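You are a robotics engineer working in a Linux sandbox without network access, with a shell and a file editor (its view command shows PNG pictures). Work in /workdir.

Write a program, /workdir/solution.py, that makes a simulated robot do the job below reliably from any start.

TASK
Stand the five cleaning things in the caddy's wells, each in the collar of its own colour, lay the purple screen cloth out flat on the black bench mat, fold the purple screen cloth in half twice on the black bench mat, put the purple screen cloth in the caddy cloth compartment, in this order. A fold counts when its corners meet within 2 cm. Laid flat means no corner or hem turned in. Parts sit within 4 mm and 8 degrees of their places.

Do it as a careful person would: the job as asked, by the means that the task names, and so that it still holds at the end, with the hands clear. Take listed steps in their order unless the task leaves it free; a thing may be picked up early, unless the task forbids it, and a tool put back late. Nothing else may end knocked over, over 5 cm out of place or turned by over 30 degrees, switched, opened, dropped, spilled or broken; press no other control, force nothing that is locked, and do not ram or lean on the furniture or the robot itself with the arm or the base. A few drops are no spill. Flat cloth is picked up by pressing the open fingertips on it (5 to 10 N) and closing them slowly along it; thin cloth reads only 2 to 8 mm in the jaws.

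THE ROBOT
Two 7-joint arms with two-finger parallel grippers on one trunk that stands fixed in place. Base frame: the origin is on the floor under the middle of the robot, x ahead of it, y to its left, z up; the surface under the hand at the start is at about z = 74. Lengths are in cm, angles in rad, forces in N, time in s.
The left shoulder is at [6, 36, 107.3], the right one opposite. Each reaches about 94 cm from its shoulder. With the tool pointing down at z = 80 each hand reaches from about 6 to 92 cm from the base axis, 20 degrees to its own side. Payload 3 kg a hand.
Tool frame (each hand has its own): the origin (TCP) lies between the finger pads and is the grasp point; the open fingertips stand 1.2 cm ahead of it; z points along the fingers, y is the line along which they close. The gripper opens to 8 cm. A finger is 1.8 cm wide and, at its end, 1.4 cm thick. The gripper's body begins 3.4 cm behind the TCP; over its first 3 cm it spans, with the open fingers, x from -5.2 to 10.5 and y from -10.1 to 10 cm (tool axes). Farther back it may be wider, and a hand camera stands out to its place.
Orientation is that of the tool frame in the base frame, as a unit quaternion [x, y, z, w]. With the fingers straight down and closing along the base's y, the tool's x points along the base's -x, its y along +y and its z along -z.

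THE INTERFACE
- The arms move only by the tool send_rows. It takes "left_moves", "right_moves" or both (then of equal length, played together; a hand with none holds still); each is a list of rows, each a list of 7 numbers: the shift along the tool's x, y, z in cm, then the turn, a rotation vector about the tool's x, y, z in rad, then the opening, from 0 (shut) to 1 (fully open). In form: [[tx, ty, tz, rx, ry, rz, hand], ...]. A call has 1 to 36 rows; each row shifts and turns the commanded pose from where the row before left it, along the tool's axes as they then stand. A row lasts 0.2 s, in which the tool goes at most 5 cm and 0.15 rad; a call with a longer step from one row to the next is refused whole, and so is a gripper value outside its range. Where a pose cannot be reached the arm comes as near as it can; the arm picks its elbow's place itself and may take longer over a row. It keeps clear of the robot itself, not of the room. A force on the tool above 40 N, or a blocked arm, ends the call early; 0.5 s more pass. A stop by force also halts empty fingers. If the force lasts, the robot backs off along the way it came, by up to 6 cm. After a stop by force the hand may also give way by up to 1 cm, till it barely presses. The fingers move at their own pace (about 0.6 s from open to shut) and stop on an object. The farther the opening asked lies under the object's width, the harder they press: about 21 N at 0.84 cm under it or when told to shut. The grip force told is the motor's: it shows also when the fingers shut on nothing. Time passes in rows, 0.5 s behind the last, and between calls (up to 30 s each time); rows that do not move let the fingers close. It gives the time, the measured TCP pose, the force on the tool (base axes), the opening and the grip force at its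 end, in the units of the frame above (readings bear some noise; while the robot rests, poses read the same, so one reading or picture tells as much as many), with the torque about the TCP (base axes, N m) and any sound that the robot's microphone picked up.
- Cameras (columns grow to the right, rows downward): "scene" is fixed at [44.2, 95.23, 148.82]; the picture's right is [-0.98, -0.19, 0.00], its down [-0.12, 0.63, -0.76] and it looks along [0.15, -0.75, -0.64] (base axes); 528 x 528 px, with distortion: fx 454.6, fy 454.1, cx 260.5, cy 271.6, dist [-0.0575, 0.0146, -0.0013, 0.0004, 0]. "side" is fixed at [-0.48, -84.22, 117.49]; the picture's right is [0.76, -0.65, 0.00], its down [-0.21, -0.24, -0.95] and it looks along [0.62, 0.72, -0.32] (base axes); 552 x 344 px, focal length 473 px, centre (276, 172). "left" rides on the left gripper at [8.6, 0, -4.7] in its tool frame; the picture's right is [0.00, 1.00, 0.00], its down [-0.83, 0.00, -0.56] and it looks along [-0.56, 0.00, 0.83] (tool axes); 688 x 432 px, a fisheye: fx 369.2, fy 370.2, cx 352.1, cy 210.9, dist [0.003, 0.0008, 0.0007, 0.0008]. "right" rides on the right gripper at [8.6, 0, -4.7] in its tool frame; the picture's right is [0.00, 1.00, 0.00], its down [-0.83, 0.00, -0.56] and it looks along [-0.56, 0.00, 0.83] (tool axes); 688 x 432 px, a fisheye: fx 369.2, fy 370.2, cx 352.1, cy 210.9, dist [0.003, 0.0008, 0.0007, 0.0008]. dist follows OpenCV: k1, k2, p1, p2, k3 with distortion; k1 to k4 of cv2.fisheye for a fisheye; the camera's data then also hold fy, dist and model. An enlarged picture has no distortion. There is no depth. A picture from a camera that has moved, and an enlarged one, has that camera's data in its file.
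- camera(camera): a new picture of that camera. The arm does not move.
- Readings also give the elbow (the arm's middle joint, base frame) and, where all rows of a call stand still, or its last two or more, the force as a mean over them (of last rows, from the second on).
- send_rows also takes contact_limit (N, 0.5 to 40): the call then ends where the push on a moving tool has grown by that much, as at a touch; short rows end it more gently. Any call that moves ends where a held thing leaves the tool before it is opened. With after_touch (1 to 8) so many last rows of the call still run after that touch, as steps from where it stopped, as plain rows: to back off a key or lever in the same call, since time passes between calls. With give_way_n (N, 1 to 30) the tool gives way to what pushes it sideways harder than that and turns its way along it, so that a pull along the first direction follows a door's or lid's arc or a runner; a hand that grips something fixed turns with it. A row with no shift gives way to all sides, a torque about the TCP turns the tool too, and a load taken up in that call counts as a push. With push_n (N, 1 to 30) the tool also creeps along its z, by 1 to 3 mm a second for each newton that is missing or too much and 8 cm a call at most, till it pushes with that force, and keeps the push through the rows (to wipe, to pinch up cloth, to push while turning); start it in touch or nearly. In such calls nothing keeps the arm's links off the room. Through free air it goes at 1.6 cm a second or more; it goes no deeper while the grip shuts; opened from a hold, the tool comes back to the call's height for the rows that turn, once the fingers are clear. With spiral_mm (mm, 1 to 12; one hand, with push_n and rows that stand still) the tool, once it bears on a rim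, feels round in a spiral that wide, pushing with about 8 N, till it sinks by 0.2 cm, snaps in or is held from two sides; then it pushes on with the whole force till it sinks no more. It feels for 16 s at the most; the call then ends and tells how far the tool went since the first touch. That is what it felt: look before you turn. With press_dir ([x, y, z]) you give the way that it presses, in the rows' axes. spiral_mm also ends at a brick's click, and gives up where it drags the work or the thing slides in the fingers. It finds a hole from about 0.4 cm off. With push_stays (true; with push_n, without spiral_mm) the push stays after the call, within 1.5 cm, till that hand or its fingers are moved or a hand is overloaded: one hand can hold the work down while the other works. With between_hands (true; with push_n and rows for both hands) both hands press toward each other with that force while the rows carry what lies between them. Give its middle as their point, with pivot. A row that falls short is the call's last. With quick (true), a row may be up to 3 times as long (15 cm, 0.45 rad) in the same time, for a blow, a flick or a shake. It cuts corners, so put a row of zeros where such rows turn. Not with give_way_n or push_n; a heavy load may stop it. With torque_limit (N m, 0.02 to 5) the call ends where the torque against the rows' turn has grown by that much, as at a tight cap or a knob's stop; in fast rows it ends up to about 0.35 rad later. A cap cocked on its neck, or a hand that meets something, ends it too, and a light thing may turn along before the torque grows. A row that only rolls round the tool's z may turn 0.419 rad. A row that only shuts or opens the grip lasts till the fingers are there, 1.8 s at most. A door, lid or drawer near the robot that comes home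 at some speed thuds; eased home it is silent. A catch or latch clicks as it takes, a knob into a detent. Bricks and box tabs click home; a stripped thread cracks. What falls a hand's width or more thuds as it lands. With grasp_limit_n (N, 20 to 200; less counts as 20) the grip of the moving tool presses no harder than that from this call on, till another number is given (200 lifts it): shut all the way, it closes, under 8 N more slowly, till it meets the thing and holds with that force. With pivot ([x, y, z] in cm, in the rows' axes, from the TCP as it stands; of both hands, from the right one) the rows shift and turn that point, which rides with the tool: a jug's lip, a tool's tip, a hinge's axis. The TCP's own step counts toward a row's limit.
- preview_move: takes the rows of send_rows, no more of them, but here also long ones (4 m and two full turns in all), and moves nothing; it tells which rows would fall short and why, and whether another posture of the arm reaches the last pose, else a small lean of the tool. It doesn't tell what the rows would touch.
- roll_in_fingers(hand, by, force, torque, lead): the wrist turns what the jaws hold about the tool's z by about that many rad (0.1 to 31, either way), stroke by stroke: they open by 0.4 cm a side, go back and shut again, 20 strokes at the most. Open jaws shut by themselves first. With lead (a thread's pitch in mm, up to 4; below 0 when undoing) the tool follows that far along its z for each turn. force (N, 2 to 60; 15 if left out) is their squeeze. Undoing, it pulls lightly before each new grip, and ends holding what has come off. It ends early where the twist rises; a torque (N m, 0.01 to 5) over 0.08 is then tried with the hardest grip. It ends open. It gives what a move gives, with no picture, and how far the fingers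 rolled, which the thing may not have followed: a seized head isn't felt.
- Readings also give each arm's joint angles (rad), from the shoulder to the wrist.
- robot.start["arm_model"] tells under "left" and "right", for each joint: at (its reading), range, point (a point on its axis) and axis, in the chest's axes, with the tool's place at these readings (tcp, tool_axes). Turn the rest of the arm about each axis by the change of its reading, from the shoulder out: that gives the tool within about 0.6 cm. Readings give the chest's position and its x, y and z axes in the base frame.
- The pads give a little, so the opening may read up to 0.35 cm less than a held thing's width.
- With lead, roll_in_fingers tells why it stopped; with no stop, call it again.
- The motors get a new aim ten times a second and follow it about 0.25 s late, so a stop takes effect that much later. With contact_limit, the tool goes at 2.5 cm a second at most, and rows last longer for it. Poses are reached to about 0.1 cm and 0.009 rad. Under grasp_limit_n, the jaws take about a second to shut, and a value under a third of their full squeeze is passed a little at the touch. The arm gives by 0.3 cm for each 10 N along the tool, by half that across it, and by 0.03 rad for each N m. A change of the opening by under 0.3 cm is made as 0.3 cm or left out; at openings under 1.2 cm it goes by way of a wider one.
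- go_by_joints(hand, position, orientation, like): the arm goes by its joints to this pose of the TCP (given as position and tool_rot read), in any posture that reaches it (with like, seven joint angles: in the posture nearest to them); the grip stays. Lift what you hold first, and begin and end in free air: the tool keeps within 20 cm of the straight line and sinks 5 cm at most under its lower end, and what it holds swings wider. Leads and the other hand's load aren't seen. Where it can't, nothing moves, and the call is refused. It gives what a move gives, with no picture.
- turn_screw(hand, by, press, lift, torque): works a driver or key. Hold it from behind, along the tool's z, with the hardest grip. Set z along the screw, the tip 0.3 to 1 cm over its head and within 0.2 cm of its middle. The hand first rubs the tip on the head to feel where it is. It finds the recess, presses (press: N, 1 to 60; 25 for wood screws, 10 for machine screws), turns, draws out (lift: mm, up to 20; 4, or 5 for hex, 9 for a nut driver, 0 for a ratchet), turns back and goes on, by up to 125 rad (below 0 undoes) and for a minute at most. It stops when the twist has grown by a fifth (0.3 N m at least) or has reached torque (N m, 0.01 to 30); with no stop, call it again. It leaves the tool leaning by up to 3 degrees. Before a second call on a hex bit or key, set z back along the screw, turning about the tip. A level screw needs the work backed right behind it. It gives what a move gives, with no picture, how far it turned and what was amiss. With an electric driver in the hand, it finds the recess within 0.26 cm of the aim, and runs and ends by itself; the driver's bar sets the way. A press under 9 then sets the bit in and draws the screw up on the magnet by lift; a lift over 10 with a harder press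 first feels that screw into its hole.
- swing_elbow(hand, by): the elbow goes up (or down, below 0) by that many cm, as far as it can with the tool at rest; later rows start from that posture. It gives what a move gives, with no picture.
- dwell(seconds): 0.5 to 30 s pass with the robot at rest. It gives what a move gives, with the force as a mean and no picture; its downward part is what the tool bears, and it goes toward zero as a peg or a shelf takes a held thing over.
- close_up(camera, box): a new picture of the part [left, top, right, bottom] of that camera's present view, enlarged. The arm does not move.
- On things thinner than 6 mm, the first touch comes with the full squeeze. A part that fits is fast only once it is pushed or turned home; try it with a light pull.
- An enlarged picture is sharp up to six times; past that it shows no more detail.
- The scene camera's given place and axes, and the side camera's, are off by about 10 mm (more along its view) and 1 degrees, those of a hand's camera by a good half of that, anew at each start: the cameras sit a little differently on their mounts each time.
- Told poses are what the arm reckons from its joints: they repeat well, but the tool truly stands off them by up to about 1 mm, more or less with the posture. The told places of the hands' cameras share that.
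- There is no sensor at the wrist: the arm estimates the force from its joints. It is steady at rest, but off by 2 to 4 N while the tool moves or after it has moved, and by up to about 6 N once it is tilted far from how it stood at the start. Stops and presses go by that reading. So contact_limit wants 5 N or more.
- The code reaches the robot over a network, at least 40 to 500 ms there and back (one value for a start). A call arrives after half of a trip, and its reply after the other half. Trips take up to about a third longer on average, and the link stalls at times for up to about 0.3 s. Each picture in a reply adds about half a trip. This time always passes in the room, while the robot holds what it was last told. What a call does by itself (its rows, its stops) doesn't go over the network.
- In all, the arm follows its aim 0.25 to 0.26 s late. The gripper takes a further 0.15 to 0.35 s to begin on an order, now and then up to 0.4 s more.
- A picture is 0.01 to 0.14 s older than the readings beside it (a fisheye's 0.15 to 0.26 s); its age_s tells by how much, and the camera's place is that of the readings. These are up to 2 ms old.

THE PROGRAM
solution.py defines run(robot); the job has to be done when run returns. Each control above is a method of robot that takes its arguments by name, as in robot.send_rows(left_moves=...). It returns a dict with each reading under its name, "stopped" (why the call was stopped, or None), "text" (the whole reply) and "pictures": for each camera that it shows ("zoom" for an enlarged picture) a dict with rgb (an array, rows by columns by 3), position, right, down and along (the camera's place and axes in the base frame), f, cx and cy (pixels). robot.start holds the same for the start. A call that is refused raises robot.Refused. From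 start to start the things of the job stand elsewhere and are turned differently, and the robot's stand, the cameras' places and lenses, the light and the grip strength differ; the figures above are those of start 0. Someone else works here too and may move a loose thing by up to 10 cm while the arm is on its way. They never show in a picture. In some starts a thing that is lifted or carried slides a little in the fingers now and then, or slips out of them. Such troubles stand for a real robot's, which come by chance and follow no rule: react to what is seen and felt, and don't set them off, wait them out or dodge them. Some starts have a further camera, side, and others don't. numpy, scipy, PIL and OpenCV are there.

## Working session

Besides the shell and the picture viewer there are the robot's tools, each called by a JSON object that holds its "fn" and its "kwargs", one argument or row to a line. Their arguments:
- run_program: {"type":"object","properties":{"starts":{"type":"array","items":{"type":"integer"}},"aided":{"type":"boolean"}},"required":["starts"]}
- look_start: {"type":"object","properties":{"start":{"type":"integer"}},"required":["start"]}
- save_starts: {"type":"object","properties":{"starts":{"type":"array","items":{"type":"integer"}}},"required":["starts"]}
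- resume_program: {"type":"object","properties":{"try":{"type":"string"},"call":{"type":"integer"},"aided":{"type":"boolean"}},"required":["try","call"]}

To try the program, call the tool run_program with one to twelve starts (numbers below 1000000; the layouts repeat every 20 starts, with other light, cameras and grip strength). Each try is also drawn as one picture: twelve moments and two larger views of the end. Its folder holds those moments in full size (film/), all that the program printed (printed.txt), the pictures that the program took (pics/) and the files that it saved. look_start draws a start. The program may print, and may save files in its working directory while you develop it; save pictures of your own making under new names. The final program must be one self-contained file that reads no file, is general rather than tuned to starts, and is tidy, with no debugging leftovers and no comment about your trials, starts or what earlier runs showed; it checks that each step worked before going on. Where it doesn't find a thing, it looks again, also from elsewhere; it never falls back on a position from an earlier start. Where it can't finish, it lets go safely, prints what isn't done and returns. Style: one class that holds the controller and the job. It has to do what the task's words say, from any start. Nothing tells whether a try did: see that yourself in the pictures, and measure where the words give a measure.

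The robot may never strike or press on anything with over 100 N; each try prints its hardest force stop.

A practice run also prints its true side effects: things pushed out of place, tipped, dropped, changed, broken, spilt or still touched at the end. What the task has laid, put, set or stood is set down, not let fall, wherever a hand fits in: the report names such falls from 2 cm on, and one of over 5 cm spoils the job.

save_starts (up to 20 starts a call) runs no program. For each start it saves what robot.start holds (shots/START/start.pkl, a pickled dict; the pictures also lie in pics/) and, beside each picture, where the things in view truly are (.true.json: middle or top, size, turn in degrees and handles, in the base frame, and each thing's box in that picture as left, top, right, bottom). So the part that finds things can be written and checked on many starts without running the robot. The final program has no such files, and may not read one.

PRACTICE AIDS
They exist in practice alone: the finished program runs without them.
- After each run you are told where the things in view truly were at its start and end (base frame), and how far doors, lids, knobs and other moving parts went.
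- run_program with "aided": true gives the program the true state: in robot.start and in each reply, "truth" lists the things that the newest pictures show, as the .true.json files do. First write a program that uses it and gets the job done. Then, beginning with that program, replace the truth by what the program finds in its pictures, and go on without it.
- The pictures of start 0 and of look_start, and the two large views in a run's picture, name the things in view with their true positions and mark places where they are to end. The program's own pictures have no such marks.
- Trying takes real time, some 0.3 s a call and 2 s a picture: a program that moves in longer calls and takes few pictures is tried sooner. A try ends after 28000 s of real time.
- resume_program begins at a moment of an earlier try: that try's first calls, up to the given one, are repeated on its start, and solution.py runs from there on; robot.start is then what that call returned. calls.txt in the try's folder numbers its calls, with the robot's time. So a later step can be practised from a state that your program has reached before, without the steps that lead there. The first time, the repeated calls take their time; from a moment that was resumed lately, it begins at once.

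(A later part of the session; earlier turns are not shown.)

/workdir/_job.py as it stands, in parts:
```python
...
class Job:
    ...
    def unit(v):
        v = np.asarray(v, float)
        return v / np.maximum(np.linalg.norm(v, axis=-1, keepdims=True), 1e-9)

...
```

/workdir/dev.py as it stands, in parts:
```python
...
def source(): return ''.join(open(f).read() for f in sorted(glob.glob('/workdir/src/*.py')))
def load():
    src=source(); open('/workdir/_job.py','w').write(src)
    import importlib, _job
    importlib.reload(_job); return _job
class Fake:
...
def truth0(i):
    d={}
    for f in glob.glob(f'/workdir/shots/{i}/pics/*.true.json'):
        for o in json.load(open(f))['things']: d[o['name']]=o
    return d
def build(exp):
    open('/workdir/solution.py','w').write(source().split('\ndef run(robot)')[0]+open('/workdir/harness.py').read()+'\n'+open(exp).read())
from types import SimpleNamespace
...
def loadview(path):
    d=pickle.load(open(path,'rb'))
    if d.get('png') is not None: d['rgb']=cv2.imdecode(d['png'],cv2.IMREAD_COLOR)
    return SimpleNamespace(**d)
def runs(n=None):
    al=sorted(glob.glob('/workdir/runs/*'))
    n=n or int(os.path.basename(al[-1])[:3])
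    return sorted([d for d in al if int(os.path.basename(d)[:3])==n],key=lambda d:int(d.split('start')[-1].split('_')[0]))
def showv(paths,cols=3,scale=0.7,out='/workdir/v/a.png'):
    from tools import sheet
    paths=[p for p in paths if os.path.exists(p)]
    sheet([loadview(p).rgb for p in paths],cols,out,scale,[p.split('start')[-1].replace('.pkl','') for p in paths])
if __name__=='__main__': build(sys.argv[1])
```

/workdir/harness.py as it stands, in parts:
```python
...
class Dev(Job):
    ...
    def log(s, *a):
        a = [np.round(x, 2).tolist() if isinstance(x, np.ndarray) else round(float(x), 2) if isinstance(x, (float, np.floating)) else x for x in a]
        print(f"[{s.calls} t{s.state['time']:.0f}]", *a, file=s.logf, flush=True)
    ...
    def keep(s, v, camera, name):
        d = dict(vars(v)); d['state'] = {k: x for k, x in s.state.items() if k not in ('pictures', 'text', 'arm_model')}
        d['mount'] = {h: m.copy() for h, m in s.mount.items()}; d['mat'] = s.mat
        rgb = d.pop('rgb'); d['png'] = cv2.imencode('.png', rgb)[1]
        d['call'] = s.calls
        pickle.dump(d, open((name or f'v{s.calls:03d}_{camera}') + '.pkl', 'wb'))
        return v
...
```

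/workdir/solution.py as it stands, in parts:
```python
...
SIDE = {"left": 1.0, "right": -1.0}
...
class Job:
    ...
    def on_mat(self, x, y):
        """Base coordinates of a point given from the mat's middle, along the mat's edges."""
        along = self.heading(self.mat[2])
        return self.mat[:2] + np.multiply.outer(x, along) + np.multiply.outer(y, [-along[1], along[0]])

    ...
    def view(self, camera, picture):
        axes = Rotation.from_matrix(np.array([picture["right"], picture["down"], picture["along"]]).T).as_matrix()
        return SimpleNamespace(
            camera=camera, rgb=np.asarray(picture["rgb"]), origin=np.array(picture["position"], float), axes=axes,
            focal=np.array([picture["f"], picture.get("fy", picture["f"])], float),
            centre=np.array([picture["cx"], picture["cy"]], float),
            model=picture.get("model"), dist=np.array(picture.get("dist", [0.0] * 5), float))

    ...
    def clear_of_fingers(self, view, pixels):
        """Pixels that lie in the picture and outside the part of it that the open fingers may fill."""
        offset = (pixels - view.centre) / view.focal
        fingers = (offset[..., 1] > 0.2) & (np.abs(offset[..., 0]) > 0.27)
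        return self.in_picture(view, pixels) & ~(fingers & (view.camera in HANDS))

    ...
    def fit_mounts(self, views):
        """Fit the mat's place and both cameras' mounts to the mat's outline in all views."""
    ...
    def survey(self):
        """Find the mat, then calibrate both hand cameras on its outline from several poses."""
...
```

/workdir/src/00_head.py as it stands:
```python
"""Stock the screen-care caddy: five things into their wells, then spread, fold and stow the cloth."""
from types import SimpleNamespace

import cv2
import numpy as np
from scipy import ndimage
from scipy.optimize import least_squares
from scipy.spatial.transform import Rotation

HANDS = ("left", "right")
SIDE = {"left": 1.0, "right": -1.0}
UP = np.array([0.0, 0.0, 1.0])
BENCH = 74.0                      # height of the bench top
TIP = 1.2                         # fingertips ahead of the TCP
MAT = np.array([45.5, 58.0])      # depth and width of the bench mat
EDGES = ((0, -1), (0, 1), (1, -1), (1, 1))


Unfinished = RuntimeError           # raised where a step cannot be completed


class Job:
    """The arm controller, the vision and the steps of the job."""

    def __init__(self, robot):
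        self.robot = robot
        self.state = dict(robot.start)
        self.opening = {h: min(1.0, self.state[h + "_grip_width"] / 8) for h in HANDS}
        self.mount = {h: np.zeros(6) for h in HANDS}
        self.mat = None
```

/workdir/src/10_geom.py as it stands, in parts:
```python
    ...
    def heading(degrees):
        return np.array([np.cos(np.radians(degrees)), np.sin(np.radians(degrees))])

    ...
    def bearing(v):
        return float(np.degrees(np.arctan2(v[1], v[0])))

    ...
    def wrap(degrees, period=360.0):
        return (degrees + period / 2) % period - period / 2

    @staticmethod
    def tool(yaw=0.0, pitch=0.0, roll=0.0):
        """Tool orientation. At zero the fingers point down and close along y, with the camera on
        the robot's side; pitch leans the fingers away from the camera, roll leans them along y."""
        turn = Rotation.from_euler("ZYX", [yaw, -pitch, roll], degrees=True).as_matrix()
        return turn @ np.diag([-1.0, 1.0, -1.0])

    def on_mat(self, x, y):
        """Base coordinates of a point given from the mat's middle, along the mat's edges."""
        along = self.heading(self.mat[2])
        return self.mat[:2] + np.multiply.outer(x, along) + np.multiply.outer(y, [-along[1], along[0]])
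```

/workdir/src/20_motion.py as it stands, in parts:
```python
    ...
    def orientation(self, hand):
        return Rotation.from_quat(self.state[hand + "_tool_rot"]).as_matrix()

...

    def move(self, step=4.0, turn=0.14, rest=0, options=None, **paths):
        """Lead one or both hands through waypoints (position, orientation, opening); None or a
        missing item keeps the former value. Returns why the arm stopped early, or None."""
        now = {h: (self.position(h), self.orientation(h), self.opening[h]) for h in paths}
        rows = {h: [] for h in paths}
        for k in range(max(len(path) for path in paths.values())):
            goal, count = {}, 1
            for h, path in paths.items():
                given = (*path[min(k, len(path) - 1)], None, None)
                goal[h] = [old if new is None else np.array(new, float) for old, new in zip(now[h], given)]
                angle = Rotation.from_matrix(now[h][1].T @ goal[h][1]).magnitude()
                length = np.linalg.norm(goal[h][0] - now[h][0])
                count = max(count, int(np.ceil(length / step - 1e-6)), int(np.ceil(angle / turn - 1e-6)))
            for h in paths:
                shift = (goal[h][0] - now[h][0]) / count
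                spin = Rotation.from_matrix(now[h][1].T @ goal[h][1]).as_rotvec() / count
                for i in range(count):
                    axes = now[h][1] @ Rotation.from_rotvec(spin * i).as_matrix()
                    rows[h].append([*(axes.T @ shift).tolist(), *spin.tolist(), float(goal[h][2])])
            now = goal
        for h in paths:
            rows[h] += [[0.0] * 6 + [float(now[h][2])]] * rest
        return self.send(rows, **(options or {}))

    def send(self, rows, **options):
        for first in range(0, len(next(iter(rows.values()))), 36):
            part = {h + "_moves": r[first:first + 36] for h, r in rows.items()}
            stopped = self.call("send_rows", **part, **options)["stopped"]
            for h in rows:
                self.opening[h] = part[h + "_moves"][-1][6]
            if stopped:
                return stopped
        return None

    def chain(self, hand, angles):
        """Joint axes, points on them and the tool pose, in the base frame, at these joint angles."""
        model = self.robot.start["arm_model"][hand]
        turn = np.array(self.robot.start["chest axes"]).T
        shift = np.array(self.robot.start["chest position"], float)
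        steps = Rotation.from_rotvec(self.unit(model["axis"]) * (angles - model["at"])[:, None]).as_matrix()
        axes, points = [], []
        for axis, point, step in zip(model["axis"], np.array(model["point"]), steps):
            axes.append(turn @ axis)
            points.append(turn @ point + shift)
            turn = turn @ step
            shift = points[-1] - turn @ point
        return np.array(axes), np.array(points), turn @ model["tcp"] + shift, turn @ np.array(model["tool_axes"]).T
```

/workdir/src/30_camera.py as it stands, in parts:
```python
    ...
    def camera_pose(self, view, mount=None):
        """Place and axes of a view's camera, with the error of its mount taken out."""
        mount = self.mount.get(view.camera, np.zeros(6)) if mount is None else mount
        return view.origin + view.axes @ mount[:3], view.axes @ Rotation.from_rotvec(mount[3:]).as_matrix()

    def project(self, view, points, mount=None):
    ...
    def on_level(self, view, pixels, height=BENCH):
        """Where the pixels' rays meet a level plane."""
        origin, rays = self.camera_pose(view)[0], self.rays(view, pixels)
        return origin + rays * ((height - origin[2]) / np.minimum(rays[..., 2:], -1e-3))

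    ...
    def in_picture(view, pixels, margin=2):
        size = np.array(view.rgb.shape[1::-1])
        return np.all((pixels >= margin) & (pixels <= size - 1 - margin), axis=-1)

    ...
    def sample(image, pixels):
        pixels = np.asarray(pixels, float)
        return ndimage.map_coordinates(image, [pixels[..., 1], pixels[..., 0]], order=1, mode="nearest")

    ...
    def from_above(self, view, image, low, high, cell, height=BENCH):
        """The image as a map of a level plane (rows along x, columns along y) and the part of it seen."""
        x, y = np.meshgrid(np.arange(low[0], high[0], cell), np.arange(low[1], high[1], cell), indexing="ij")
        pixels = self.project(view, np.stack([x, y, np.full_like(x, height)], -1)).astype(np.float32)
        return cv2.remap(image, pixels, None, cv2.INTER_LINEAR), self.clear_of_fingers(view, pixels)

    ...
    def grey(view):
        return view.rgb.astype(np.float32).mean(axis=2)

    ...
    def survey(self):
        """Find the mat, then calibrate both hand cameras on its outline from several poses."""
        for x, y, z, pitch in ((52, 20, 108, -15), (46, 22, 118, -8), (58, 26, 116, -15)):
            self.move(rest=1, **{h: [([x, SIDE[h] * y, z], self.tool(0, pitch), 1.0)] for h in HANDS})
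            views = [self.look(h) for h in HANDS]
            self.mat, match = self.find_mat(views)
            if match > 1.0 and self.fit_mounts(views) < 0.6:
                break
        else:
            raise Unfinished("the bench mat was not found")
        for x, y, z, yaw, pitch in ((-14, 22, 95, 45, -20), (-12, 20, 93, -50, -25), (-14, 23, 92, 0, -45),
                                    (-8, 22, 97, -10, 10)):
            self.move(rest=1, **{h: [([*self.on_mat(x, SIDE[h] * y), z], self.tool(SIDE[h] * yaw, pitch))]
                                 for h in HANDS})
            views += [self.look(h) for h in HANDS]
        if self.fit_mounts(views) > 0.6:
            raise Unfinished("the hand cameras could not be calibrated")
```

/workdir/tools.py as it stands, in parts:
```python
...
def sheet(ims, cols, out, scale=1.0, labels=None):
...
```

{"fn": "run_program", "kwargs": {
  "starts": [0],
  "aided": true
}}

```text
start 0: the program ran to its end; ended at 35 s after 30 calls; force stops 0; side effects: none; picture: runs/007_start0/film.png
truly, at the start (base frame, cm): blue screen spray middle [46.2, -47.1, 79.5], turned -112.0 degrees; red screen brush middle [45.6, 38.8, 78.5], turned -114.0 degrees; green polish jar middle [47.3, 32.2, 76.9], turned 23.0 degrees; yellow swab tube middle [47.9, -37.4, 78.0], turned 66.0 degrees; orange dust blower middle [80.0, -42.7, 79.2], turned -68.0 degrees; purple screen cloth middle [64.8, -40.8, 76.1], its own corners [[56.8, -34.7, 76.5], [64.1, -39.6, 74.1], [70.8, -41.8, 74.1], [63.9, -32.5, 74.1]], 19% lying open; black bench mat top [66.5, -4.0, 74.0], turned -90.0 degrees; caddy cloth compartment top [62.6, 38.5, 74.5], turned 90.0 degrees; screen care caddy middle [65.2, 38.5, 75.5], turned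 -90.0 degrees
truly, at the end (base frame, cm): blue screen spray middle [46.2, -47.1, 79.5], turned -112.0 degrees; red screen brush middle [45.6, 38.8, 78.5], turned -114.0 degrees; green polish jar middle [47.3, 32.2, 76.9], turned 23.0 degrees; yellow swab tube middle [47.9, -37.4, 78.0], turned 66.0 degrees; orange dust blower middle [80.0, -42.7, 79.2], turned -68.0 degrees; purple screen cloth middle [64.8, -40.8, 76.1], its own corners [[56.8, -34.7, 76.5], [64.1, -39.6, 74.1], [70.8, -41.8, 74.1], [63.9, -32.5, 74.1]], 19% lying open; black bench mat top [66.5, -4.0, 74.0], turned -90.0 degrees; caddy cloth compartment top [62.6, 38.5, 74.5], turned 90.0 degrees; screen care caddy middle [65.2, 38.5, 75.5], turned -90.0 degrees; grey replacement remote middle [53.7, 60.5, 74.9], turned 2.0 degrees; green signal board middle [58.2, -79.0, 76.3], turned 0.0 degrees
```

```bash
cd /workdir; cat > t1.py <<'EOF'
from dev import *
from tools import sheet
J=load(); d=runs()[0]; j=J.Job(Fake(0)); ims=[]
for key in ('green','red screen','yellow','blue','orange'):
    v=loadview(f'{d}/{key[:3]}z.pkl'); j.mount=v.mount
    c=np.array([t for n,t in truth0(0).items() if key in n][0]['centre']); c[2]=74
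    o=j.camera_pose(v)[0]; u=j.unit(np.r_[(c-o)[:2],0]); w=np.cross(u,[0,0,1])
    a,z=np.meshgrid(np.arange(-2.5,2.5,1/60),np.arange(12,-1,-1/60))
    im=cv2.remap(v.rgb,j.project(v,c+a[...,None]*w+z[...,None]*[0,0,1]).astype(np.float32),None,cv2.INTER_CUBIC)
    for k in range(12):
        im[(12-k)*60,:30]=[255,0,0]; im[(12-k)*60,-30:]=[255,0,0]; cv2.putText(im,str(k),(2,(12-k)*60-2),0,0.5,(255,0,0))
    for k in range(5): im[-40:,30+60*k]=[255,0,0]
    ims.append(im)
sheet(ims,5,'v/a.png')
EOF
python3 t1.py
```

```text
(no output)
```

View /workdir/v/a.png

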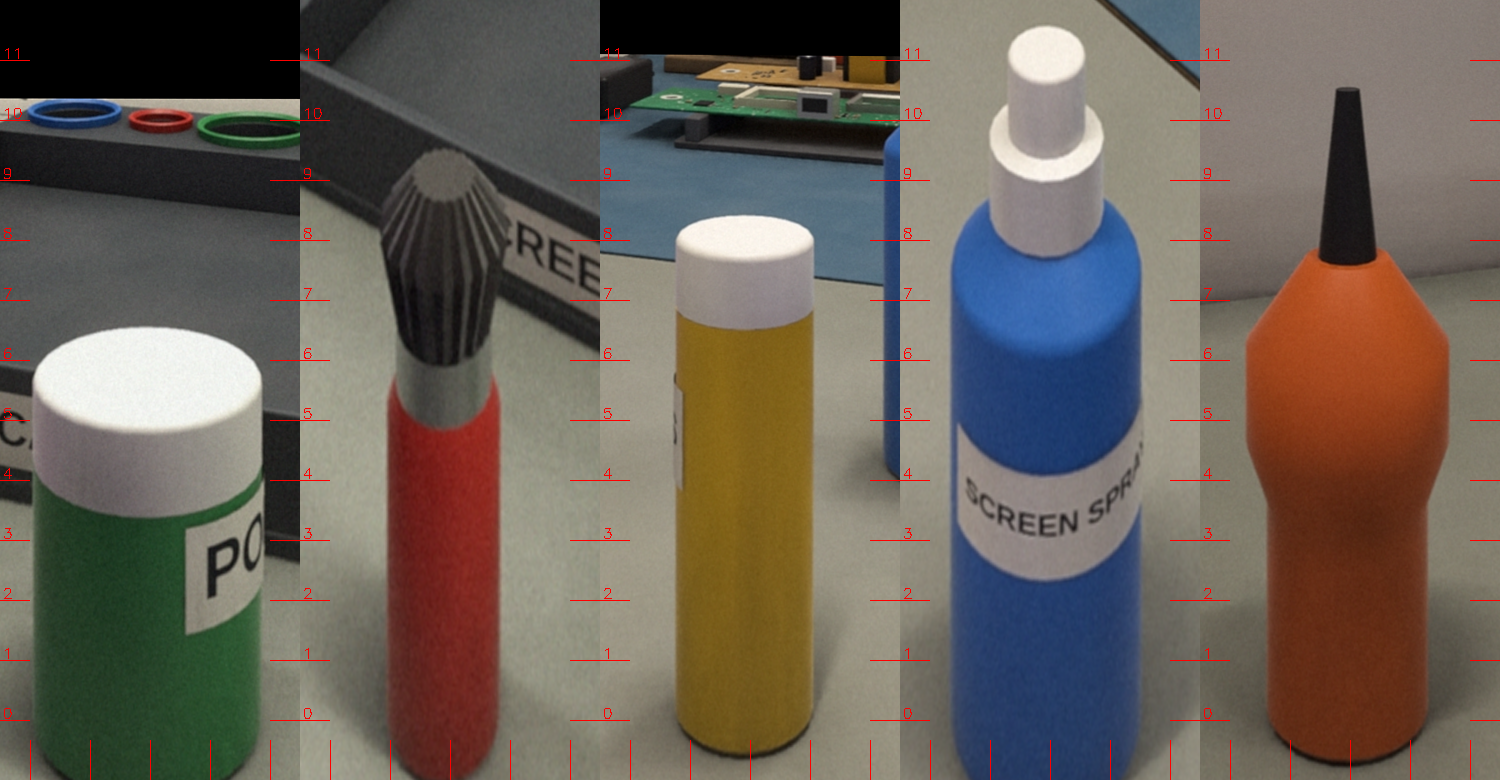

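```bash
cd /workdir
cat > t1.py <<'EOF'
from dev import *
J=load()
res={}
for i in range(20):
    j=J.Job(Fake(i)); T=truth0(i); j.mat=np.r_[T['black bench mat']['top'][:2],0]
    vs=[j.view(h,j.state['pictures'][h]) for h in J.HANDS]; j.fit_mounts(vs)
    for v in vs:
        x,y=np.meshgrid(np.linspace(-20,20,30),np.linspace(-26,26,30))
        px=j.project(v,np.dstack([j.on_mat(x,y),np.full_like(x,74)])); ok=j.clear_of_fingers(v,px)
        m=np.median(v.rgb[px[ok][:,1].astype(int),px[ok][:,0].astype(int)],0); g=m.mean()/m
        res.setdefault('mat',[]).append([m.mean(),g[0],g[2]])
        hsv=cv2.cvtColor((cv2.GaussianBlur(v.rgb.astype(np.float32),(0,0),1)*g/255).astype(np.float32),cv2.COLOR_RGB2HSV)
        pts={k:np.r_[T[n]['centre'][:2],75.0] for k,n in dict(green='green polish jar',red='red screen brush',yellow='yellow swab tube',blue='blue screen spray',orange='orange dust blower').items()}
        pts['cloth']=np.array(T['purple screen cloth']['centre'])+[0,0,1]
        pts['bench']=np.r_[j.on_mat(-15,31*J.SIDE[v.camera]),74]; pts['bluetable']=np.r_[j.on_mat(0,-60),74]; pts['floor']=np.r_[j.on_mat(-4,42),74.5]
        for k,p in pts.items():
            u=j.project(v,p)
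            if k in J.__dict__ or not j.clear_of_fingers(v,u): continue
            h=hsv[int(u[1]),int(u[0])].copy(); h[0]=(h[0]+30)%360-30
            res.setdefault(k,[]).append(h)
for k,a in res.items():
    a=np.array(a); print(k,len(a),np.round(np.percentile(a,[0,10,50,90,100],axis=0).T,2).tolist())
EOF
python3 t1.py | sed 's/\(\.[0-9][0-9]\)[0-9]*/\1/g'
```

```text
mat 40 [[nan, nan, nan, nan, nan], [nan, nan, nan, nan, nan], [nan, nan, nan, nan, nan]]
green 12 [[37.76, 38.54, 124.44, 128.64, 317.56], [0.01, 0.05, 0.19, 0.47, 0.48], [0.29, 0.36, 0.6, 0.93, 0.95]]
red 14 [[3.84, 3.94, 4.49, 8.73, 36.76], [0.09, 0.47, 0.7, 0.74, 0.74], [0.41, 0.49, 0.57, 0.65, 0.71]]
orange 27 [[nan, nan, nan, nan, nan], [nan, nan, nan, nan, nan], [nan, nan, nan, nan, nan]]
cloth 22 [[nan, nan, nan, nan, nan], [nan, nan, nan, nan, nan], [nan, nan, nan, nan, nan]]
bench 30 [[45.09, 47.33, 53.37, 63.57, 71.57], [0.07, 0.07, 0.08, 0.11, 0.12], [0.34, 0.48, 0.61, 0.75, 0.96]]
floor 19 [[-16.05, 6.98, 216.65, 271.32, 290.99], [0.01, 0.01, 0.02, 0.04, 0.05], [0.34, 0.38, 0.44, 0.52, 0.6]]
yellow 14 [[40.65, 41.42, 42.4, 44.26, 45.45], [0.31, 0.47, 0.63, 0.72, 0.75], [0.32, 0.46, 0.51, 0.62, 0.66]]
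blue 16 [[217.45, 217.64, 220.59, 221.71, 224.84], [0.43, 0.62, 0.67, 0.71, 0.74], [0.38, 0.42, 0.49, 0.65, 0.79]]
bluetable 19 [[201.0, 203.43, 204.81, 206.3, 207.4], [0.31, 0.32, 0.33, 0.35, 0.36], [0.4, 0.46, 0.56, 0.68, 0.71]]
numpy/_core/fromnumeric.py:3860: RuntimeWarning: Mean of empty slice.
  return _methods._mean(a, axis=axis, dtype=dtype,
numpy/_core/_methods.py:136: RuntimeWarning: invalid value encountered in divide
  ret = um.true_divide(
```

```bash
cd /workdir; python3 - <<'EOF'
s=open('src/00_head.py').read()
s=s.replace('''
Unfinished =''','''COLLAR_TOP = 77.1
WELL_FLOOR = 74.5
WELL_ROW = 9.85                   # from the caddy's middle to its row of wells
CADDY = np.array([25.6, 20.0])

# The five things, in the order in which the hand still fits in between them. hue and spread are
# in degrees; shape lists (height, radius) from the foot up and is coloured up to `painted`; grip
# is the height at which the thing is held and width its width there; well is the place of its
# well along the row and collar the radius of its collar.
THINGS = {
    "green polish jar": SimpleNamespace(
        hue=126, spread=35, pale=0.22, shape=[(0, 1.88), (4.3, 1.88), (5.8, 1.9)],
        painted=4.3, grip=4.9, width=3.8, well=0.0, collar=2.08),
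    "yellow swab tube": SimpleNamespace(
        hue=43, spread=11, pale=0.42, shape=[(0, 1.13), (6.9, 1.13), (8.0, 1.15)],
        painted=6.9, grip=7.3, width=2.3, well=-4.0, collar=1.38),
    "red screen brush": SimpleNamespace(
        hue=1, spread=10, pale=0.42, shape=[(0, 0.92), (5.4, 0.92), (6.6, 0.85), (8.0, 1.05), (9.0, 0.5)],
        painted=5.4, grip=7.5, width=2.1, well=3.8, collar=1.18),
    "orange dust blower": SimpleNamespace(
        hue=19, spread=8, pale=0.45,
        shape=[(0, 1.32), (3.5, 1.32), (4.6, 1.69), (6.2, 1.69), (7.7, 0.6), (7.75, 0.48), (10.4, 0.22)],
        painted=7.7, grip=9.0, width=0.9, well=-7.5, collar=1.58),
    "blue screen spray": SimpleNamespace(
        hue=221, spread=11, pale=0.45,
        shape=[(0, 1.58), (7.5, 1.58), (8.5, 0.97), (9.7, 0.95), (9.75, 0.63), (11.0, 0.63)],
        painted=8.5, grip=9.7, width=1.9, well=7.55, collar=1.83),
}
PURPLE = SimpleNamespace(hue=279, spread=28, pale=0.2)

Unfinished =''')
s=s.replace("        self.mat = None\n","""        self.balance = {h: np.ones(3) for h in HANDS}
        self.mat = None
        self.caddy = None
        self.seen = {}
        self.heap = np.zeros((0, 2))
""")
open('src/00_head.py','w').write(s)

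s=open('src/10_geom.py').read()
a=s.index("    def on_mat")
s=s[:a]+'''    @classmethod
    def placed(cls, frame, x, y):
        """Base coordinates of a point given in a level frame (x, y, turn in degrees)."""
        along = cls.heading(frame[2])
        return frame[:2] + np.multiply.outer(x, along) + np.multiply.outer(y, [-along[1], along[0]])

    def on_mat(self, x, y):
        return self.placed(self.mat, x, y)

    @staticmethod
    def at_height(points, height):
        points = np.asarray(points, float)[..., :2]
        return np.concatenate([points, np.full_like(points[..., :1], height)], -1)

'''
s=s.replace('''    def tool(yaw=0.0, pitch=0.0, roll=0.0):
        """Tool orientation. At zero the fingers point down and close along y, with the camera on
        the robot's side; pitch leans the fingers away from the camera, roll leans them along y."""
''','''    def tool(yaw=0.0, pitch=0.0, roll=0.0):
        """Tool axes for a stance. At zero the fingers point down and close along y, with the camera
        on the robot's side; pitch leans the fingers away from the camera, roll leans them along y."""
''')
open('src/10_geom.py','w').write(s)

s=open('src/20_motion.py').read()
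a=s.index("    def move("); b=s.index("    def send(")
s=s[:a]+'''    def azimuth(self, hand, position):
        return self.bearing(np.asarray(position)[:2] - self.shoulder(hand)[:2])

    def shoulder(self, hand):
        return np.array(self.robot.start["chest position"]) + self.robot.start["arm_model"][hand]["point"][0]

    def stance(self, hand):
        """The tool's (yaw, pitch, roll), with the yaw counted as far as the wrist is wound."""
        axes = self.orientation(hand) @ np.diag([-1.0, 1.0, -1.0])
        yaw, pitch, roll = Rotation.from_matrix(axes).as_euler("ZYX", degrees=True)
        wound = self.azimuth(hand, self.position(hand)) + SIDE[hand] * np.degrees(self.state[hand + "_joint angles"][6])
        return np.array([wound + self.wrap(yaw - wound), -pitch, roll])

    def reaches(self, hand, position, stance, margin=0.0):
        """Whether the arm is long enough for this pose and its wrist turns that far."""
        along = self.tool(*stance)[:, 2]
        flange = np.asarray(position) - 20.7 * along - self.shoulder(hand)
        ahead = flange @ along
        stretch = np.hypot(ahead, np.linalg.norm(flange - ahead * along) - 8.8)
        wound = SIDE[hand] * (stance[0] - self.azimuth(hand, position))
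        return 26 < stretch < 70.6 - margin and -195 < wound < 105

    def rows(self, step, turn, paths):
        """Rows for waypoints (position, stance, opening); None or a missing item keeps the former value."""
        now = {h: (self.position(h), self.stance(h), self.opening[h]) for h in paths}
        rows = {h: [] for h in paths}
        for k in range(max(len(path) for path in paths.values())):
            goal, count = {}, 1
            for h, path in paths.items():
                position, stance, opening = (*path[min(k, len(path) - 1)], None, None)[:3]
                goal[h] = (now[h][0] if position is None else np.array(position, float),
                           now[h][1] if stance is None else np.array([*stance, 0.0, 0.0][:3]),
                           now[h][2] if opening is None else float(np.clip(opening, 0, 1)))
                swing = np.abs(goal[h][1] - now[h][1])
                needed = max(np.linalg.norm(goal[h][0] - now[h][0]) / step, np.hypot(swing[1], swing[0] + swing[2]) / turn)
                count = max(count, int(np.ceil(needed - 1e-6)))
            for h in paths:
                axes = [self.tool(*stance) for stance in np.linspace(now[h][1], goal[h][1], count + 1)]
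                for before, after in zip(axes, axes[1:]):
                    shift = before.T @ (goal[h][0] - now[h][0]) / count
                    spin = Rotation.from_matrix(before.T @ after).as_rotvec()
                    rows[h].append([*shift.tolist(), *spin.tolist(), goal[h][2]])
            now = goal
        return rows

    def move(self, step=4.0, turn=8.0, rest=0, options=None, **paths):
        """Lead one or both hands through waypoints; returns why the arm stopped early, or None."""
        rows = self.rows(step, turn, paths)
        return self.send({h: r + [[0.0] * 6 + r[-1][6:]] * rest for h, r in rows.items()}, **(options or {}))

'''+s[b:s.index("    def chain(")]+'''    def go(self, hand, position, stance=None, opening=None, **how):
        return self.move(**{hand: [(position, stance, opening)]}, **how)

    def settle(self, hand, position, stance):
        """Close the last millimetres to a pose."""
        for _ in range(3):
            off = Rotation.from_matrix(self.orientation(hand).T @ self.tool(*stance)).magnitude()
            if np.linalg.norm(self.position(hand) - position) < 0.07 and off < 0.012:
                return
            self.go(hand, position, stance, step=1.0)

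    def travel(self, hand, position, stance, opening=None, level=92.0):
        """Go to a pose by a way that stays above everything on the bench."""
        here = self.position(hand)
        level = max(min(here[2], position[2]), min(level, max(here[2], position[2])), 89.0)
        path = [(self.at_height(here, level),)] if here[2] < level - 0.5 else []
        path += [(self.at_height(position, max(level, position[2])), stance, opening)]
        path += [(position,)] if position[2] < level - 1e-6 else []
        return self.move(rest=1, **{hand: path})

    def park(self, hand):
        place = np.array([self.mat[0] - 22, SIDE[hand] * 38, 104.0])
        if np.linalg.norm(self.position(hand) - place) > 2:
            self.travel(hand, place, (0, 0), 1.0)

'''
open('src/20_motion.py','w').write(s)

s=open('src/30_camera.py').read()
s=s.replace("self.tool(0, pitch), 1.0","(0, pitch), 1.0").replace("self.tool(SIDE[h] * yaw, pitch))","(SIDE[h] * yaw, pitch))")
s=s.replace('''could not be calibrated")
''','''could not be calibrated")
        grid = self.at_height(self.on_mat(*np.meshgrid(np.linspace(-20, 20, 30), np.linspace(-26, 26, 30))), BENCH)
        for view in views[:2]:
            pixels = self.project(view, grid)
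            columns, rows = pixels[self.clear_of_fingers(view, pixels)].astype(int).T
            neutral = np.median(view.rgb[rows, columns], axis=0)
            self.balance[view.camera] = neutral.mean() / neutral
        return views
''')
open('src/30_camera.py','w').write(s)
EOF
cat > src/40_things.py <<'EOF'
    # ------------------------------------------------------------------ seeing the five things

    def balanced(self, view):
        return (view.rgb * (self.balance.get(view.camera, np.ones(3)) / 255)).astype(np.float32)

    def coloured(self, view, colour):
        """Mask of the pixels that have this colour."""
        hue, strength, light = cv2.split(cv2.cvtColor(cv2.GaussianBlur(self.balanced(view), (0, 0), 0.9),
                                                      cv2.COLOR_RGB2HSV))
        mask = (np.abs(self.wrap(hue - colour.hue)) < colour.spread) & (strength > colour.pale)
        return (mask & (strength * light > 0.04)).astype(np.uint8)

    def tint(self, view, colour):
        """How much of this colour each pixel holds; zero for any grey."""
        weights = np.cos(np.radians(colour.hue - np.array([0, 120, 240])))
        return cv2.GaussianBlur(self.balanced(view) @ weights.astype(np.float32), (0, 0), 0.8)

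    def outline(self, view, thing, foot, axis, beyond=0.0):
        """Points on the outline of a thing's coloured part as the camera sees it, moved outward by beyond."""
        levels, radii = np.array(thing.shape).T
        eye = self.camera_pose(view)[0] - foot
        eye_level = eye @ axis
        near = self.unit(eye - eye_level * axis)
        distance = max(eye @ near, 1e-3)
        side = np.linspace(0.3, thing.painted - 0.3, 14)
        slope = (np.interp(side + 0.05, levels, radii) - np.interp(side - 0.05, levels, radii)) / 0.1
        graze = np.arccos(np.clip((np.interp(side, levels, radii) + slope * (eye_level - side)) / distance, -1, 1))
        arc = np.linspace(-0.9, 0.9, 15) * graze[0]
        height = np.concatenate([side, side, np.zeros(15), np.full(9, thing.painted)])
        angle = np.concatenate([graze, -graze, arc if eye_level > 0 else np.pi + arc, np.linspace(-0.9, 0.9, 9)])
        outward = np.outer(np.cos(angle), near) + np.outer(np.sin(angle), np.cross(axis, near))
        points = foot + np.outer(height, axis) + np.interp(height, levels, radii)[:, None] * outward
        tangent = np.vstack([np.tile(axis, (28, 1)), np.cross(axis, outward[28:])])
        normal = self.unit(np.cross(tangent, points - foot - eye))
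        away = np.vstack([outward[:28], 0.3 * outward[28:43] - axis, np.tile(axis, (9, 1))])
        return points + beyond * normal * np.sign(np.sum(normal * away, 1))[:, None]

    def trace(self, view, tint, thing, foot, axis, reach):
        """Where the colour ends near each outline point: pixels, normals (per cm) and whether found."""
        middle = self.project(view, self.outline(view, thing, foot, axis))
        normal = (self.project(view, self.outline(view, thing, foot, axis, 0.1)) - middle) / 0.1
        scale = np.linalg.norm(normal, axis=1)
        reach = np.maximum(reach, 3.0 / scale)
        offsets = np.outer(reach, np.linspace(-1, 1, 25))
        lines = middle[:, None] + offsets[..., None] * normal[:, None]
        profile = self.sample(tint, lines)
        inner, outer = profile[:, :4].mean(1), profile[:, -4:].mean(1)
        share = np.clip((profile - outer[:, None]) / np.maximum(inner - outer, 1e-3)[:, None], 0, 1)
        edge = (2 * (share[:, 1:] + share[:, :-1]).mean(1) / 2 - 1) * reach
        found = (inner - outer > 0.06) & (outer < 0.45 * inner) & self.in_picture(view, lines).all(1)
        return middle + edge[:, None] * normal, normal / scale[:, None] ** 2, found

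    def fit_pose(self, views, thing, pose_of, values, stiffness, reaches=(0.5, 0.3, 0.2)):
        """Fit the values of pose_of(values) -> (foot, axis) to the colour's edges; also the share that agrees."""
        tints = [self.tint(view, thing) for view in views]
        start = values = np.array(values, float)

        def misfit(trial):
            parts = [np.sum((self.project(view, self.outline(view, thing, *pose_of(trial))) - pixels) * normal, 1)[found]
                     for view, (pixels, normal, found) in zip(views, traces)]
            return np.concatenate([(trial - start) * stiffness, *parts])

        for reach in reaches:
            traces = [self.trace(view, tint, thing, *pose_of(values), reach) for view, tint in zip(views, tints)]
            values = least_squares(misfit, values, loss="cauchy", f_scale=reach / 5, max_nfev=25).x
        return values, np.sum(np.abs(misfit(values)[len(start):]) < 0.1) / (52 * len(views))

    def resting(self, thing, values, floor):
        """Foot and axis of a thing that stands at (x, y) or lies with its foot at (x, y) toward a heading."""
        if len(values) == 2:
            return self.at_height(values, floor), UP
        rise = (max(radius for _, radius in thing.shape) - thing.shape[0][1]) / 5.5
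        return self.at_height(values[:2], floor + thing.shape[0][1]), self.unit([*self.heading(values[2]), rise])

    def floor_at(self, point):
        return WELL_FLOOR if self.in_caddy(point) else BENCH

    def in_caddy(self, points, margin=0.0):
        if self.caddy is None:
            return False
        local = self.placed([0, 0, -self.caddy[2]], *(np.asarray(points)[..., :2] - self.caddy[:2]).T)
        return np.all(np.abs(local) < CADDY / 2 + margin, axis=-1)

    def on_bench(self, point):
        x, y = self.placed([0, 0, -self.mat[2]], *(point[:2] - self.mat[:2]))
        return abs(x) < 33 and -75 < y < 68

    def find_thing(self, view, name):
        """The best match of a thing in a view, standing or lying, or None."""
        thing = THINGS[name]
        mask = self.coloured(view, thing)
        soft = cv2.GaussianBlur(mask.astype(np.float32), (0, 0), 1.0)
        count, labels, stats, middles = cv2.connectedComponentsWithStats(cv2.dilate(mask, np.ones((5, 5), np.uint8)))
        shifts = np.stack(np.meshgrid(*[np.arange(-2.4, 2.5, 0.3)] * 2), -1).reshape(-1, 2)
        best = None
        for k in 1 + np.argsort(-stats[1:, cv2.CC_STAT_AREA])[:6]:
            upright, lying = (self.on_level(view, middles[k], BENCH + h)[:2] for h in (thing.painted / 2, 1.5))
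            size = stats[k, cv2.CC_STAT_AREA] * (np.linalg.norm(self.at_height(lying, BENCH) - view.origin) / view.focal[0]) ** 2
            if not self.on_bench(lying) or not 1.5 < size < 110:
                continue
            guesses = [upright] + [np.array([*(lying - self.heading(a) * thing.painted / 2), a]) for a in range(0, 360, 12)]
            floor, ranked = self.floor_at(lying), []
            for guess in guesses:
                moved = self.at_height(shifts, 0.0)[:, None]
                inner, outer = (self.sample(soft, self.project(view, moved + self.outline(
                    view, thing, *self.resting(thing, guess, floor), beyond))).mean(1) for beyond in (-0.35, 0.35))
                guess[:2] += shifts[np.argmax(inner - outer)]
                ranked.append((np.max(inner - outer), guess))
            for contrast, guess in [ranked[0]] + sorted(ranked[1:], key=lambda item: -item[0])[:2]:
                if contrast < 0.3:
                    continue
                values, agree = self.fit_pose([view], thing, lambda v: self.resting(thing, v, floor), guess,
                                              np.array([0.02, 0.02, 0.002])[:len(guess)])
                score = (agree + contrast) / 2 + (0.1 if len(guess) == 2 else 0.0)
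                if score > 0.5 and (best is None or score > best.score):
                    foot, axis = self.resting(thing, values, floor)
                    best = SimpleNamespace(foot=foot, axis=axis, standing=len(guess) == 2, score=score)
        return best

    # ------------------------------------------------------------------ seeing the caddy

    def well(self, thing, caddy=None):
        return self.placed(self.caddy if caddy is None else caddy, WELL_ROW, thing.well)

    def find_caddy(self, view):
        """Place the caddy by its five coloured collars; returns whether they were seen."""
        cell, low, high = 0.15, self.on_mat(-12, 18), self.on_mat(26, 68)
        maps = []
        for thing in THINGS.values():
            mask, seen = self.from_above(view, self.coloured(view, thing).astype(np.float32), low, high, cell, COLLAR_TOP)
            span = np.hypot(*np.meshgrid(*[np.arange(-20, 21) * cell] * 2)) - thing.collar
            ring, outside = np.abs(span) < 0.14, np.abs(span - 0.45) < 0.14
            maps.append(cv2.filter2D(mask * seen, -1, (ring / ring.sum() - outside / outside.sum()).astype(np.float32)))
        best = (0.0, None)
        for turn in np.arange(-30.0, 30.1, 1.5):
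            offsets = [self.placed([0, 0, turn], 0.0, thing.well) / cell for thing in THINGS.values()]
            score = sum(ndimage.shift(m, -np.round(offset), order=0) for m, offset in zip(maps, offsets))
            index = np.unravel_index(score.argmax(), score.shape)
            if score[index] > best[0]:
                best = (score[index], np.array([*(low + np.array(index) * cell - WELL_ROW * self.heading(turn)), turn]))
        if best[0] < 0.9:
            return False
        self.caddy = best[1]
        return self.fit_caddy(view)

    def fit_caddy(self, view):
        """Refine the caddy's place on what shows of its collars; returns whether enough of them did."""
        caddy, things = self.caddy, list(THINGS.values())
        tints = [self.tint(view, thing) * cv2.dilate(self.coloured(view, thing), np.ones((7, 7), np.uint8))
                 for thing in things]
        spokes, offsets = self.heading(np.arange(0, 360, 10)).T, np.linspace(-0.42, 0.42, 15)

        def misfit(trial):
            return np.concatenate([np.linalg.norm(points - self.well(thing, trial), axis=1) - thing.collar
                                   for thing, points in zip(things, ridges)] + [1e-3 * (trial - caddy)])

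        for _ in range(3):
            ridges = []
            for thing, tint in zip(things, tints):
                lines = self.well(thing, caddy) + spokes[:, None] * (thing.collar + offsets)[:, None]
                pixels = self.project(view, self.at_height(lines, COLLAR_TOP))
                profile = self.sample(tint, pixels)
                peak = profile.max(1)
                good = (peak > 0.08) & (profile[:, [0, -1]].max(1) < 0.4 * peak) & self.in_picture(view, pixels).all(1)
                weight = np.maximum(profile - 0.5 * peak[:, None], 0)[good]
                ridges.append(np.einsum("ij,ijk->ik", weight / weight.sum(1, keepdims=True), lines[good]))
            caddy = least_squares(misfit, caddy, loss="cauchy", f_scale=0.06).x
        if np.sum(np.abs(misfit(caddy)) < 0.1) < 35:
            return False
        self.caddy, self.ridges = caddy, ridges
        return True

EOF
sed -i 's/        return frame\[:2\] + np.multiply/        return np.asarray(frame[:2]) + np.multiply/' src/10_geom.py
cat > t1.py <<'EOF'
from dev import *
from scipy.optimize import least_squares
J=load()
np.set_printoptions(suppress=True,precision=2,linewidth=200)
for d in runs(6):
    i=int(d.split('start')[-1]); j=J.Job(Fake(i)); w=loadview(d+'/w0.pkl'); j.mount=w.mount; j.mat=w.mat; T=truth0(i)
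    for h in J.HANDS:
        view=loadview(f'{d}/c0{h}.pkl')
        grid = j.at_height(j.on_mat(*np.meshgrid(np.linspace(-20, 20, 30), np.linspace(-26, 26, 30))), 74)
        pixels = j.project(view, grid); c,r = pixels[j.clear_of_fingers(view, pixels)].astype(int).T
        n = np.median(view.rgb[r,c], axis=0); j.balance[h]=n.mean()/n
    for n in ['c0left','c4left','w0','w1','w2','w3']:
        v=loadview(f'{d}/{n}.pkl'); t=time.time(); ok=j.find_caddy(v)
        out=[]
        if ok and n in('w1',):
            for th,p in zip(J.THINGS.values(),j.ridges):
                r=least_squares(lambda x:np.linalg.norm(p-x[:2],axis=1)-x[2],[*j.well(th),th.collar],loss='cauchy',f_scale=0.05).x
                out.append(np.r_[r[:2]-j.well(th),r[2]-th.collar])
        print(i,n,ok,ok and j.caddy-np.r_[j.mat[:2],0],*out)
    if i in (0,3):
      for n in ['c0left','c0right','c1left','c1right','c3left','c3right']:
        v=loadview(f'{d}/{n}.pkl'); t=time.time()
        out=[]
        for name in J.THINGS:
            f=j.find_thing(v,name)
            if f: out+=[name[:3],f.standing,f.foot[:2]-T[name]['centre'][:2],round(f.score,2)]
        print(n,*out,round(time.time()-t,1))
EOF
python3 t1.py
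```

```text
0 c0left False False
0 c4left True [-1.36 42.13  0.5 ]
0 w0 True [-1.23 42.28  0.12]
0 w1 True [-1.24 42.31  0.13] [-0.01 -0.05  0.01] [-0.   -0.02 -0.03] [ 0.    0.02 -0.02] [ 0.01  0.   -0.02] [-0.    0.04 -0.03]
0 w2 True [-1.32 42.26 -0.02]
0 w3 True [-1.27 42.33  0.25]
c0left red True [0.03 0.26] 0.93 ora True [ 0.4  -0.56] 0.95 1.2
c0right yel True [ 0.14 -0.12] 0.86 blu True [ 0.17 -0.22] 0.89 1.5
c1left red True [-0.02  0.68] 0.94 0.5
c1right yel True [ 0.11 -0.13] 0.95 blu True [ 0.11 -0.23] 0.97 0.4
c3left red True [-0.02  0.25] 1.04 0.3
c3right yel True [ 0.11 -0.07] 0.87 blu True [ 0.11 -0.17] 0.99 0.5
3 c0left False False
3 c4left True [-1.34 42.02 -0.03]
3 w0 True [-1.23 42.22  0.03]
3 w1 True [-1.15 42.22  0.06] [ 0.   -0.06  0.03] [ 0.01 -0.03 -0.02] [ 0.    0.04 -0.02] [-0.    0.01 -0.03] [-0.01  0.04 -0.03]
3 w2 True [-1.2  42.15 -0.08]
3 w3 True [-1.14 42.27  0.  ]
c0left gre True [-0.06  0.17] 0.67 yel True [-0.08 -0.38] 0.56 red True [-0.09  0.33] 0.99 ora True [ 0.05 -0.21] 1.0 blu True [-0.09 -0.23] 0.92 1.3
c0right gre False [   4.81 -108.61] 0.56 yel True [-0.13 -0.08] 0.75 ora True [ 0.19 -0.05] 0.94 blu True [-0.03 -0.06] 0.95 0.8
c1left gre True [-0.02  0.16] 0.78 0.2
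c1right yel True [-0.17 -0.23] 0.6 blu True [-0.15 -0.11] 1.02 0.4
c3left gre True [-0.03  0.12] 0.61 red True [-0.12  0.27] 1.04 0.4
c3right yel True [-0.13 -0.13] 0.93 blu True [-0.14 -0.05] 1.0 0.3
7 c0left False False
7 c4left True [-1.23 42.14  0.04]
7 w0 True [-1.07 42.23 -0.1 ]
7 w1 True [-1.12 42.23 -0.06] [ 0.   -0.06  0.03] [-0.   -0.03 -0.02] [ 0.    0.03 -0.01] [-0.   -0.01 -0.02] [-0.01  0.05 -0.02]
7 w2 True [-1.17 42.17 -0.05]
7 w3 True [-1.18 42.29 -0.05]
9 c0left True [-1.08 42.26 -0.17]
9 c4left True [-1.38 42.09  0.52]
9 w0 True [-1.19 42.33 -0.23]
9 w1 True [-1.12 42.31 -0.15] [ 0.   -0.06  0.02] [ 0.   -0.02 -0.03] [-0.    0.03 -0.02] [ 0.    0.02 -0.03] [-0.    0.04 -0.03]
9 w2 True [-1.27 42.23 -0.07]
9 w3 True [-1.18 42.34  0.13]/workdir/_job.py:423: RuntimeWarning: divide by zero encountered in divide
  reach = np.maximum(reach, 3.0 / scale)
numpy/_core/numeric.py:995: RuntimeWarning: invalid value encountered in multiply
  return multiply(a.ravel()[:, newaxis], b.ravel()[newaxis, :], out)
/workdir/_job.py:425: RuntimeWarning: invalid value encountered in multiply
  lines = middle[:, None] + offsets[..., None] * normal[:, None]
/workdir/_job.py:431: RuntimeWarning: invalid value encountered in divide
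  return middle + edge[:, None] * normal, normal / scale[:, None] ** 2, found
```

```bash
cd /workdir; sed -i 's/well=0.0, collar=2.08/well=-0.17, collar=2.06/; s/well=-4.0, collar=1.38/well=-4.23, collar=1.36/; s/well=3.8, collar=1.18/well=3.61, collar=1.16/; s/well=-7.5, collar=1.58/well=-7.76, collar=1.6/; s/well=7.55, collar=1.83/well=7.39, collar=1.8/' src/00_head.py
cat >> dev.py <<'EOF'

def setup(J,d,first='c0'):
    """Job with calibration and white balance from a run's saved views"""
    i=int(d.split('start')[-1].split('_')[0]); j=J.Job(Fake(i%20)); fs=sorted(glob.glob(d+'/*.pkl'),key=os.path.getmtime)
    w=loadview(fs[-1]); j.mount=w.mount; j.mat=w.mat
    if hasattr(w,'balance'): j.balance=w.balance; j.caddy=w.caddy; return j
    for h in J.HANDS:
        view=[v for v in map(loadview,fs[:2]) if v.camera==h][0]
        grid = j.at_height(j.on_mat(*np.meshgrid(np.linspace(-20, 20, 30), np.linspace(-26, 26, 30))), 74)
        pixels = j.project(view, grid); c,r = pixels[j.clear_of_fingers(view, pixels)].astype(int).T
        n = np.median(view.rgb[r,c], axis=0); j.balance[h]=n.mean()/n
    return j
def overlay(j,v,thing,foot,axis,half=50,k=4):
    u=j.project(v,j.outline(v,thing,foot,axis)); c=u.mean(0); half=max(half,0.65*np.ptp(u,axis=0).max()); k=360/(2*half)
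    M=np.array([[k,0,(half-c[0])*k],[0,k,(half-c[1])*k]])
    im=cv2.warpAffine(v.rgb,M,(360,360),flags=cv2.INTER_CUBIC)
    p,n,f=j.trace(v,j.tint(v,thing),thing,foot,axis,0.3)
    for a,b,ok in zip(u,p,f):
        cv2.circle(im,tuple(((M@np.r_[a,1])*16).astype(int)),20,(255,255,255),-1,cv2.LINE_AA,4)
        if ok: cv2.circle(im,tuple(((M@np.r_[b,1])*16).astype(int)),20,(255,0,255),-1,cv2.LINE_AA,4)
    return im
EOF
python3 - <<'EOF'
s=open('/workdir/dev.py').read()
l="if __name__=='__main__': build(sys.argv[1])\n"
open('/workdir/dev.py','w').write(s.replace(l,'')+l)
s=open('/workdir/harness.py').read()
s=s.replace("d['mat'] = s.mat","d['mat'] = s.mat; d['balance'] = s.balance; d['caddy'] = s.caddy")
open('/workdir/harness.py','w').write(s)
EOF
cat > t1.py <<'EOF'
from dev import *
from tools import sheet
J=load(); ims=[]
d=runs(6)[0]; j=setup(J,d); T=truth0(0); N=list(J.THINGS)
for n,k in [('c0left',0),('c3left',0),('c1left',2),('c3left',2),('c3right',1),('c3right',4),('c0left',3)]:
    v=loadview(f'{d}/{n}.pkl'); ims.append(overlay(j,v,J.THINGS[N[k]],np.r_[T[N[k]]['centre'][:2],74],J.UP,20))
d=runs(7)[0]; j=setup(J,d)
for k in range(5):
    v=loadview(f'{d}/{N[k][:3]}.pkl'); f=j.find_thing(v,N[k]); print(N[k],f, T[N[k]]['centre'])
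    ims.append(overlay(j,v,J.THINGS[N[k]],f.foot,f.axis,20))
sheet(ims,4,'v/a.png')
EOF
python3 t1.py 2>&1 | grep -v Warn
```

```text
  reach = np.maximum(reach, 3.0 / scale)
  return multiply(a.ravel()[:, newaxis], b.ravel()[newaxis, :], out)
  lines = middle[:, None] + offsets[..., None] * normal[:, None]
  return middle + edge[:, None] * normal, normal / scale[:, None] ** 2, found
green polish jar namespace(foot=array([47.48298276, 32.23499606, 74.        ]), axis=array([0., 0., 1.]), standing=True, score=np.float64(0.82141488469564)) [47.3, 32.2, 76.9]
yellow swab tube namespace(foot=array([ 48.05057101, -37.68281604,  74.        ]), axis=array([0., 0., 1.]), standing=True, score=np.float64(1.05434324328716)) [47.9, -37.4, 78.0]
red screen brush namespace(foot=array([45.81540453, 38.98233099, 74.        ]), axis=array([0., 0., 1.]), standing=True, score=np.float64(1.0284137097688821)) [45.6, 38.8, 78.5]
orange dust blower namespace(foot=array([ 80.30127651, -42.8224352 ,  74.        ]), axis=array([0., 0., 1.]), standing=True, score=np.float64(1.0999118745326997)) [80.0, -42.7, 79.2]
blue screen spray namespace(foot=array([ 46.40161425, -47.25381894,  74.        ]), axis=array([0., 0., 1.]), standing=True, score=np.float64(0.9324790115539844)) [46.2, -47.1, 79.5]
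```

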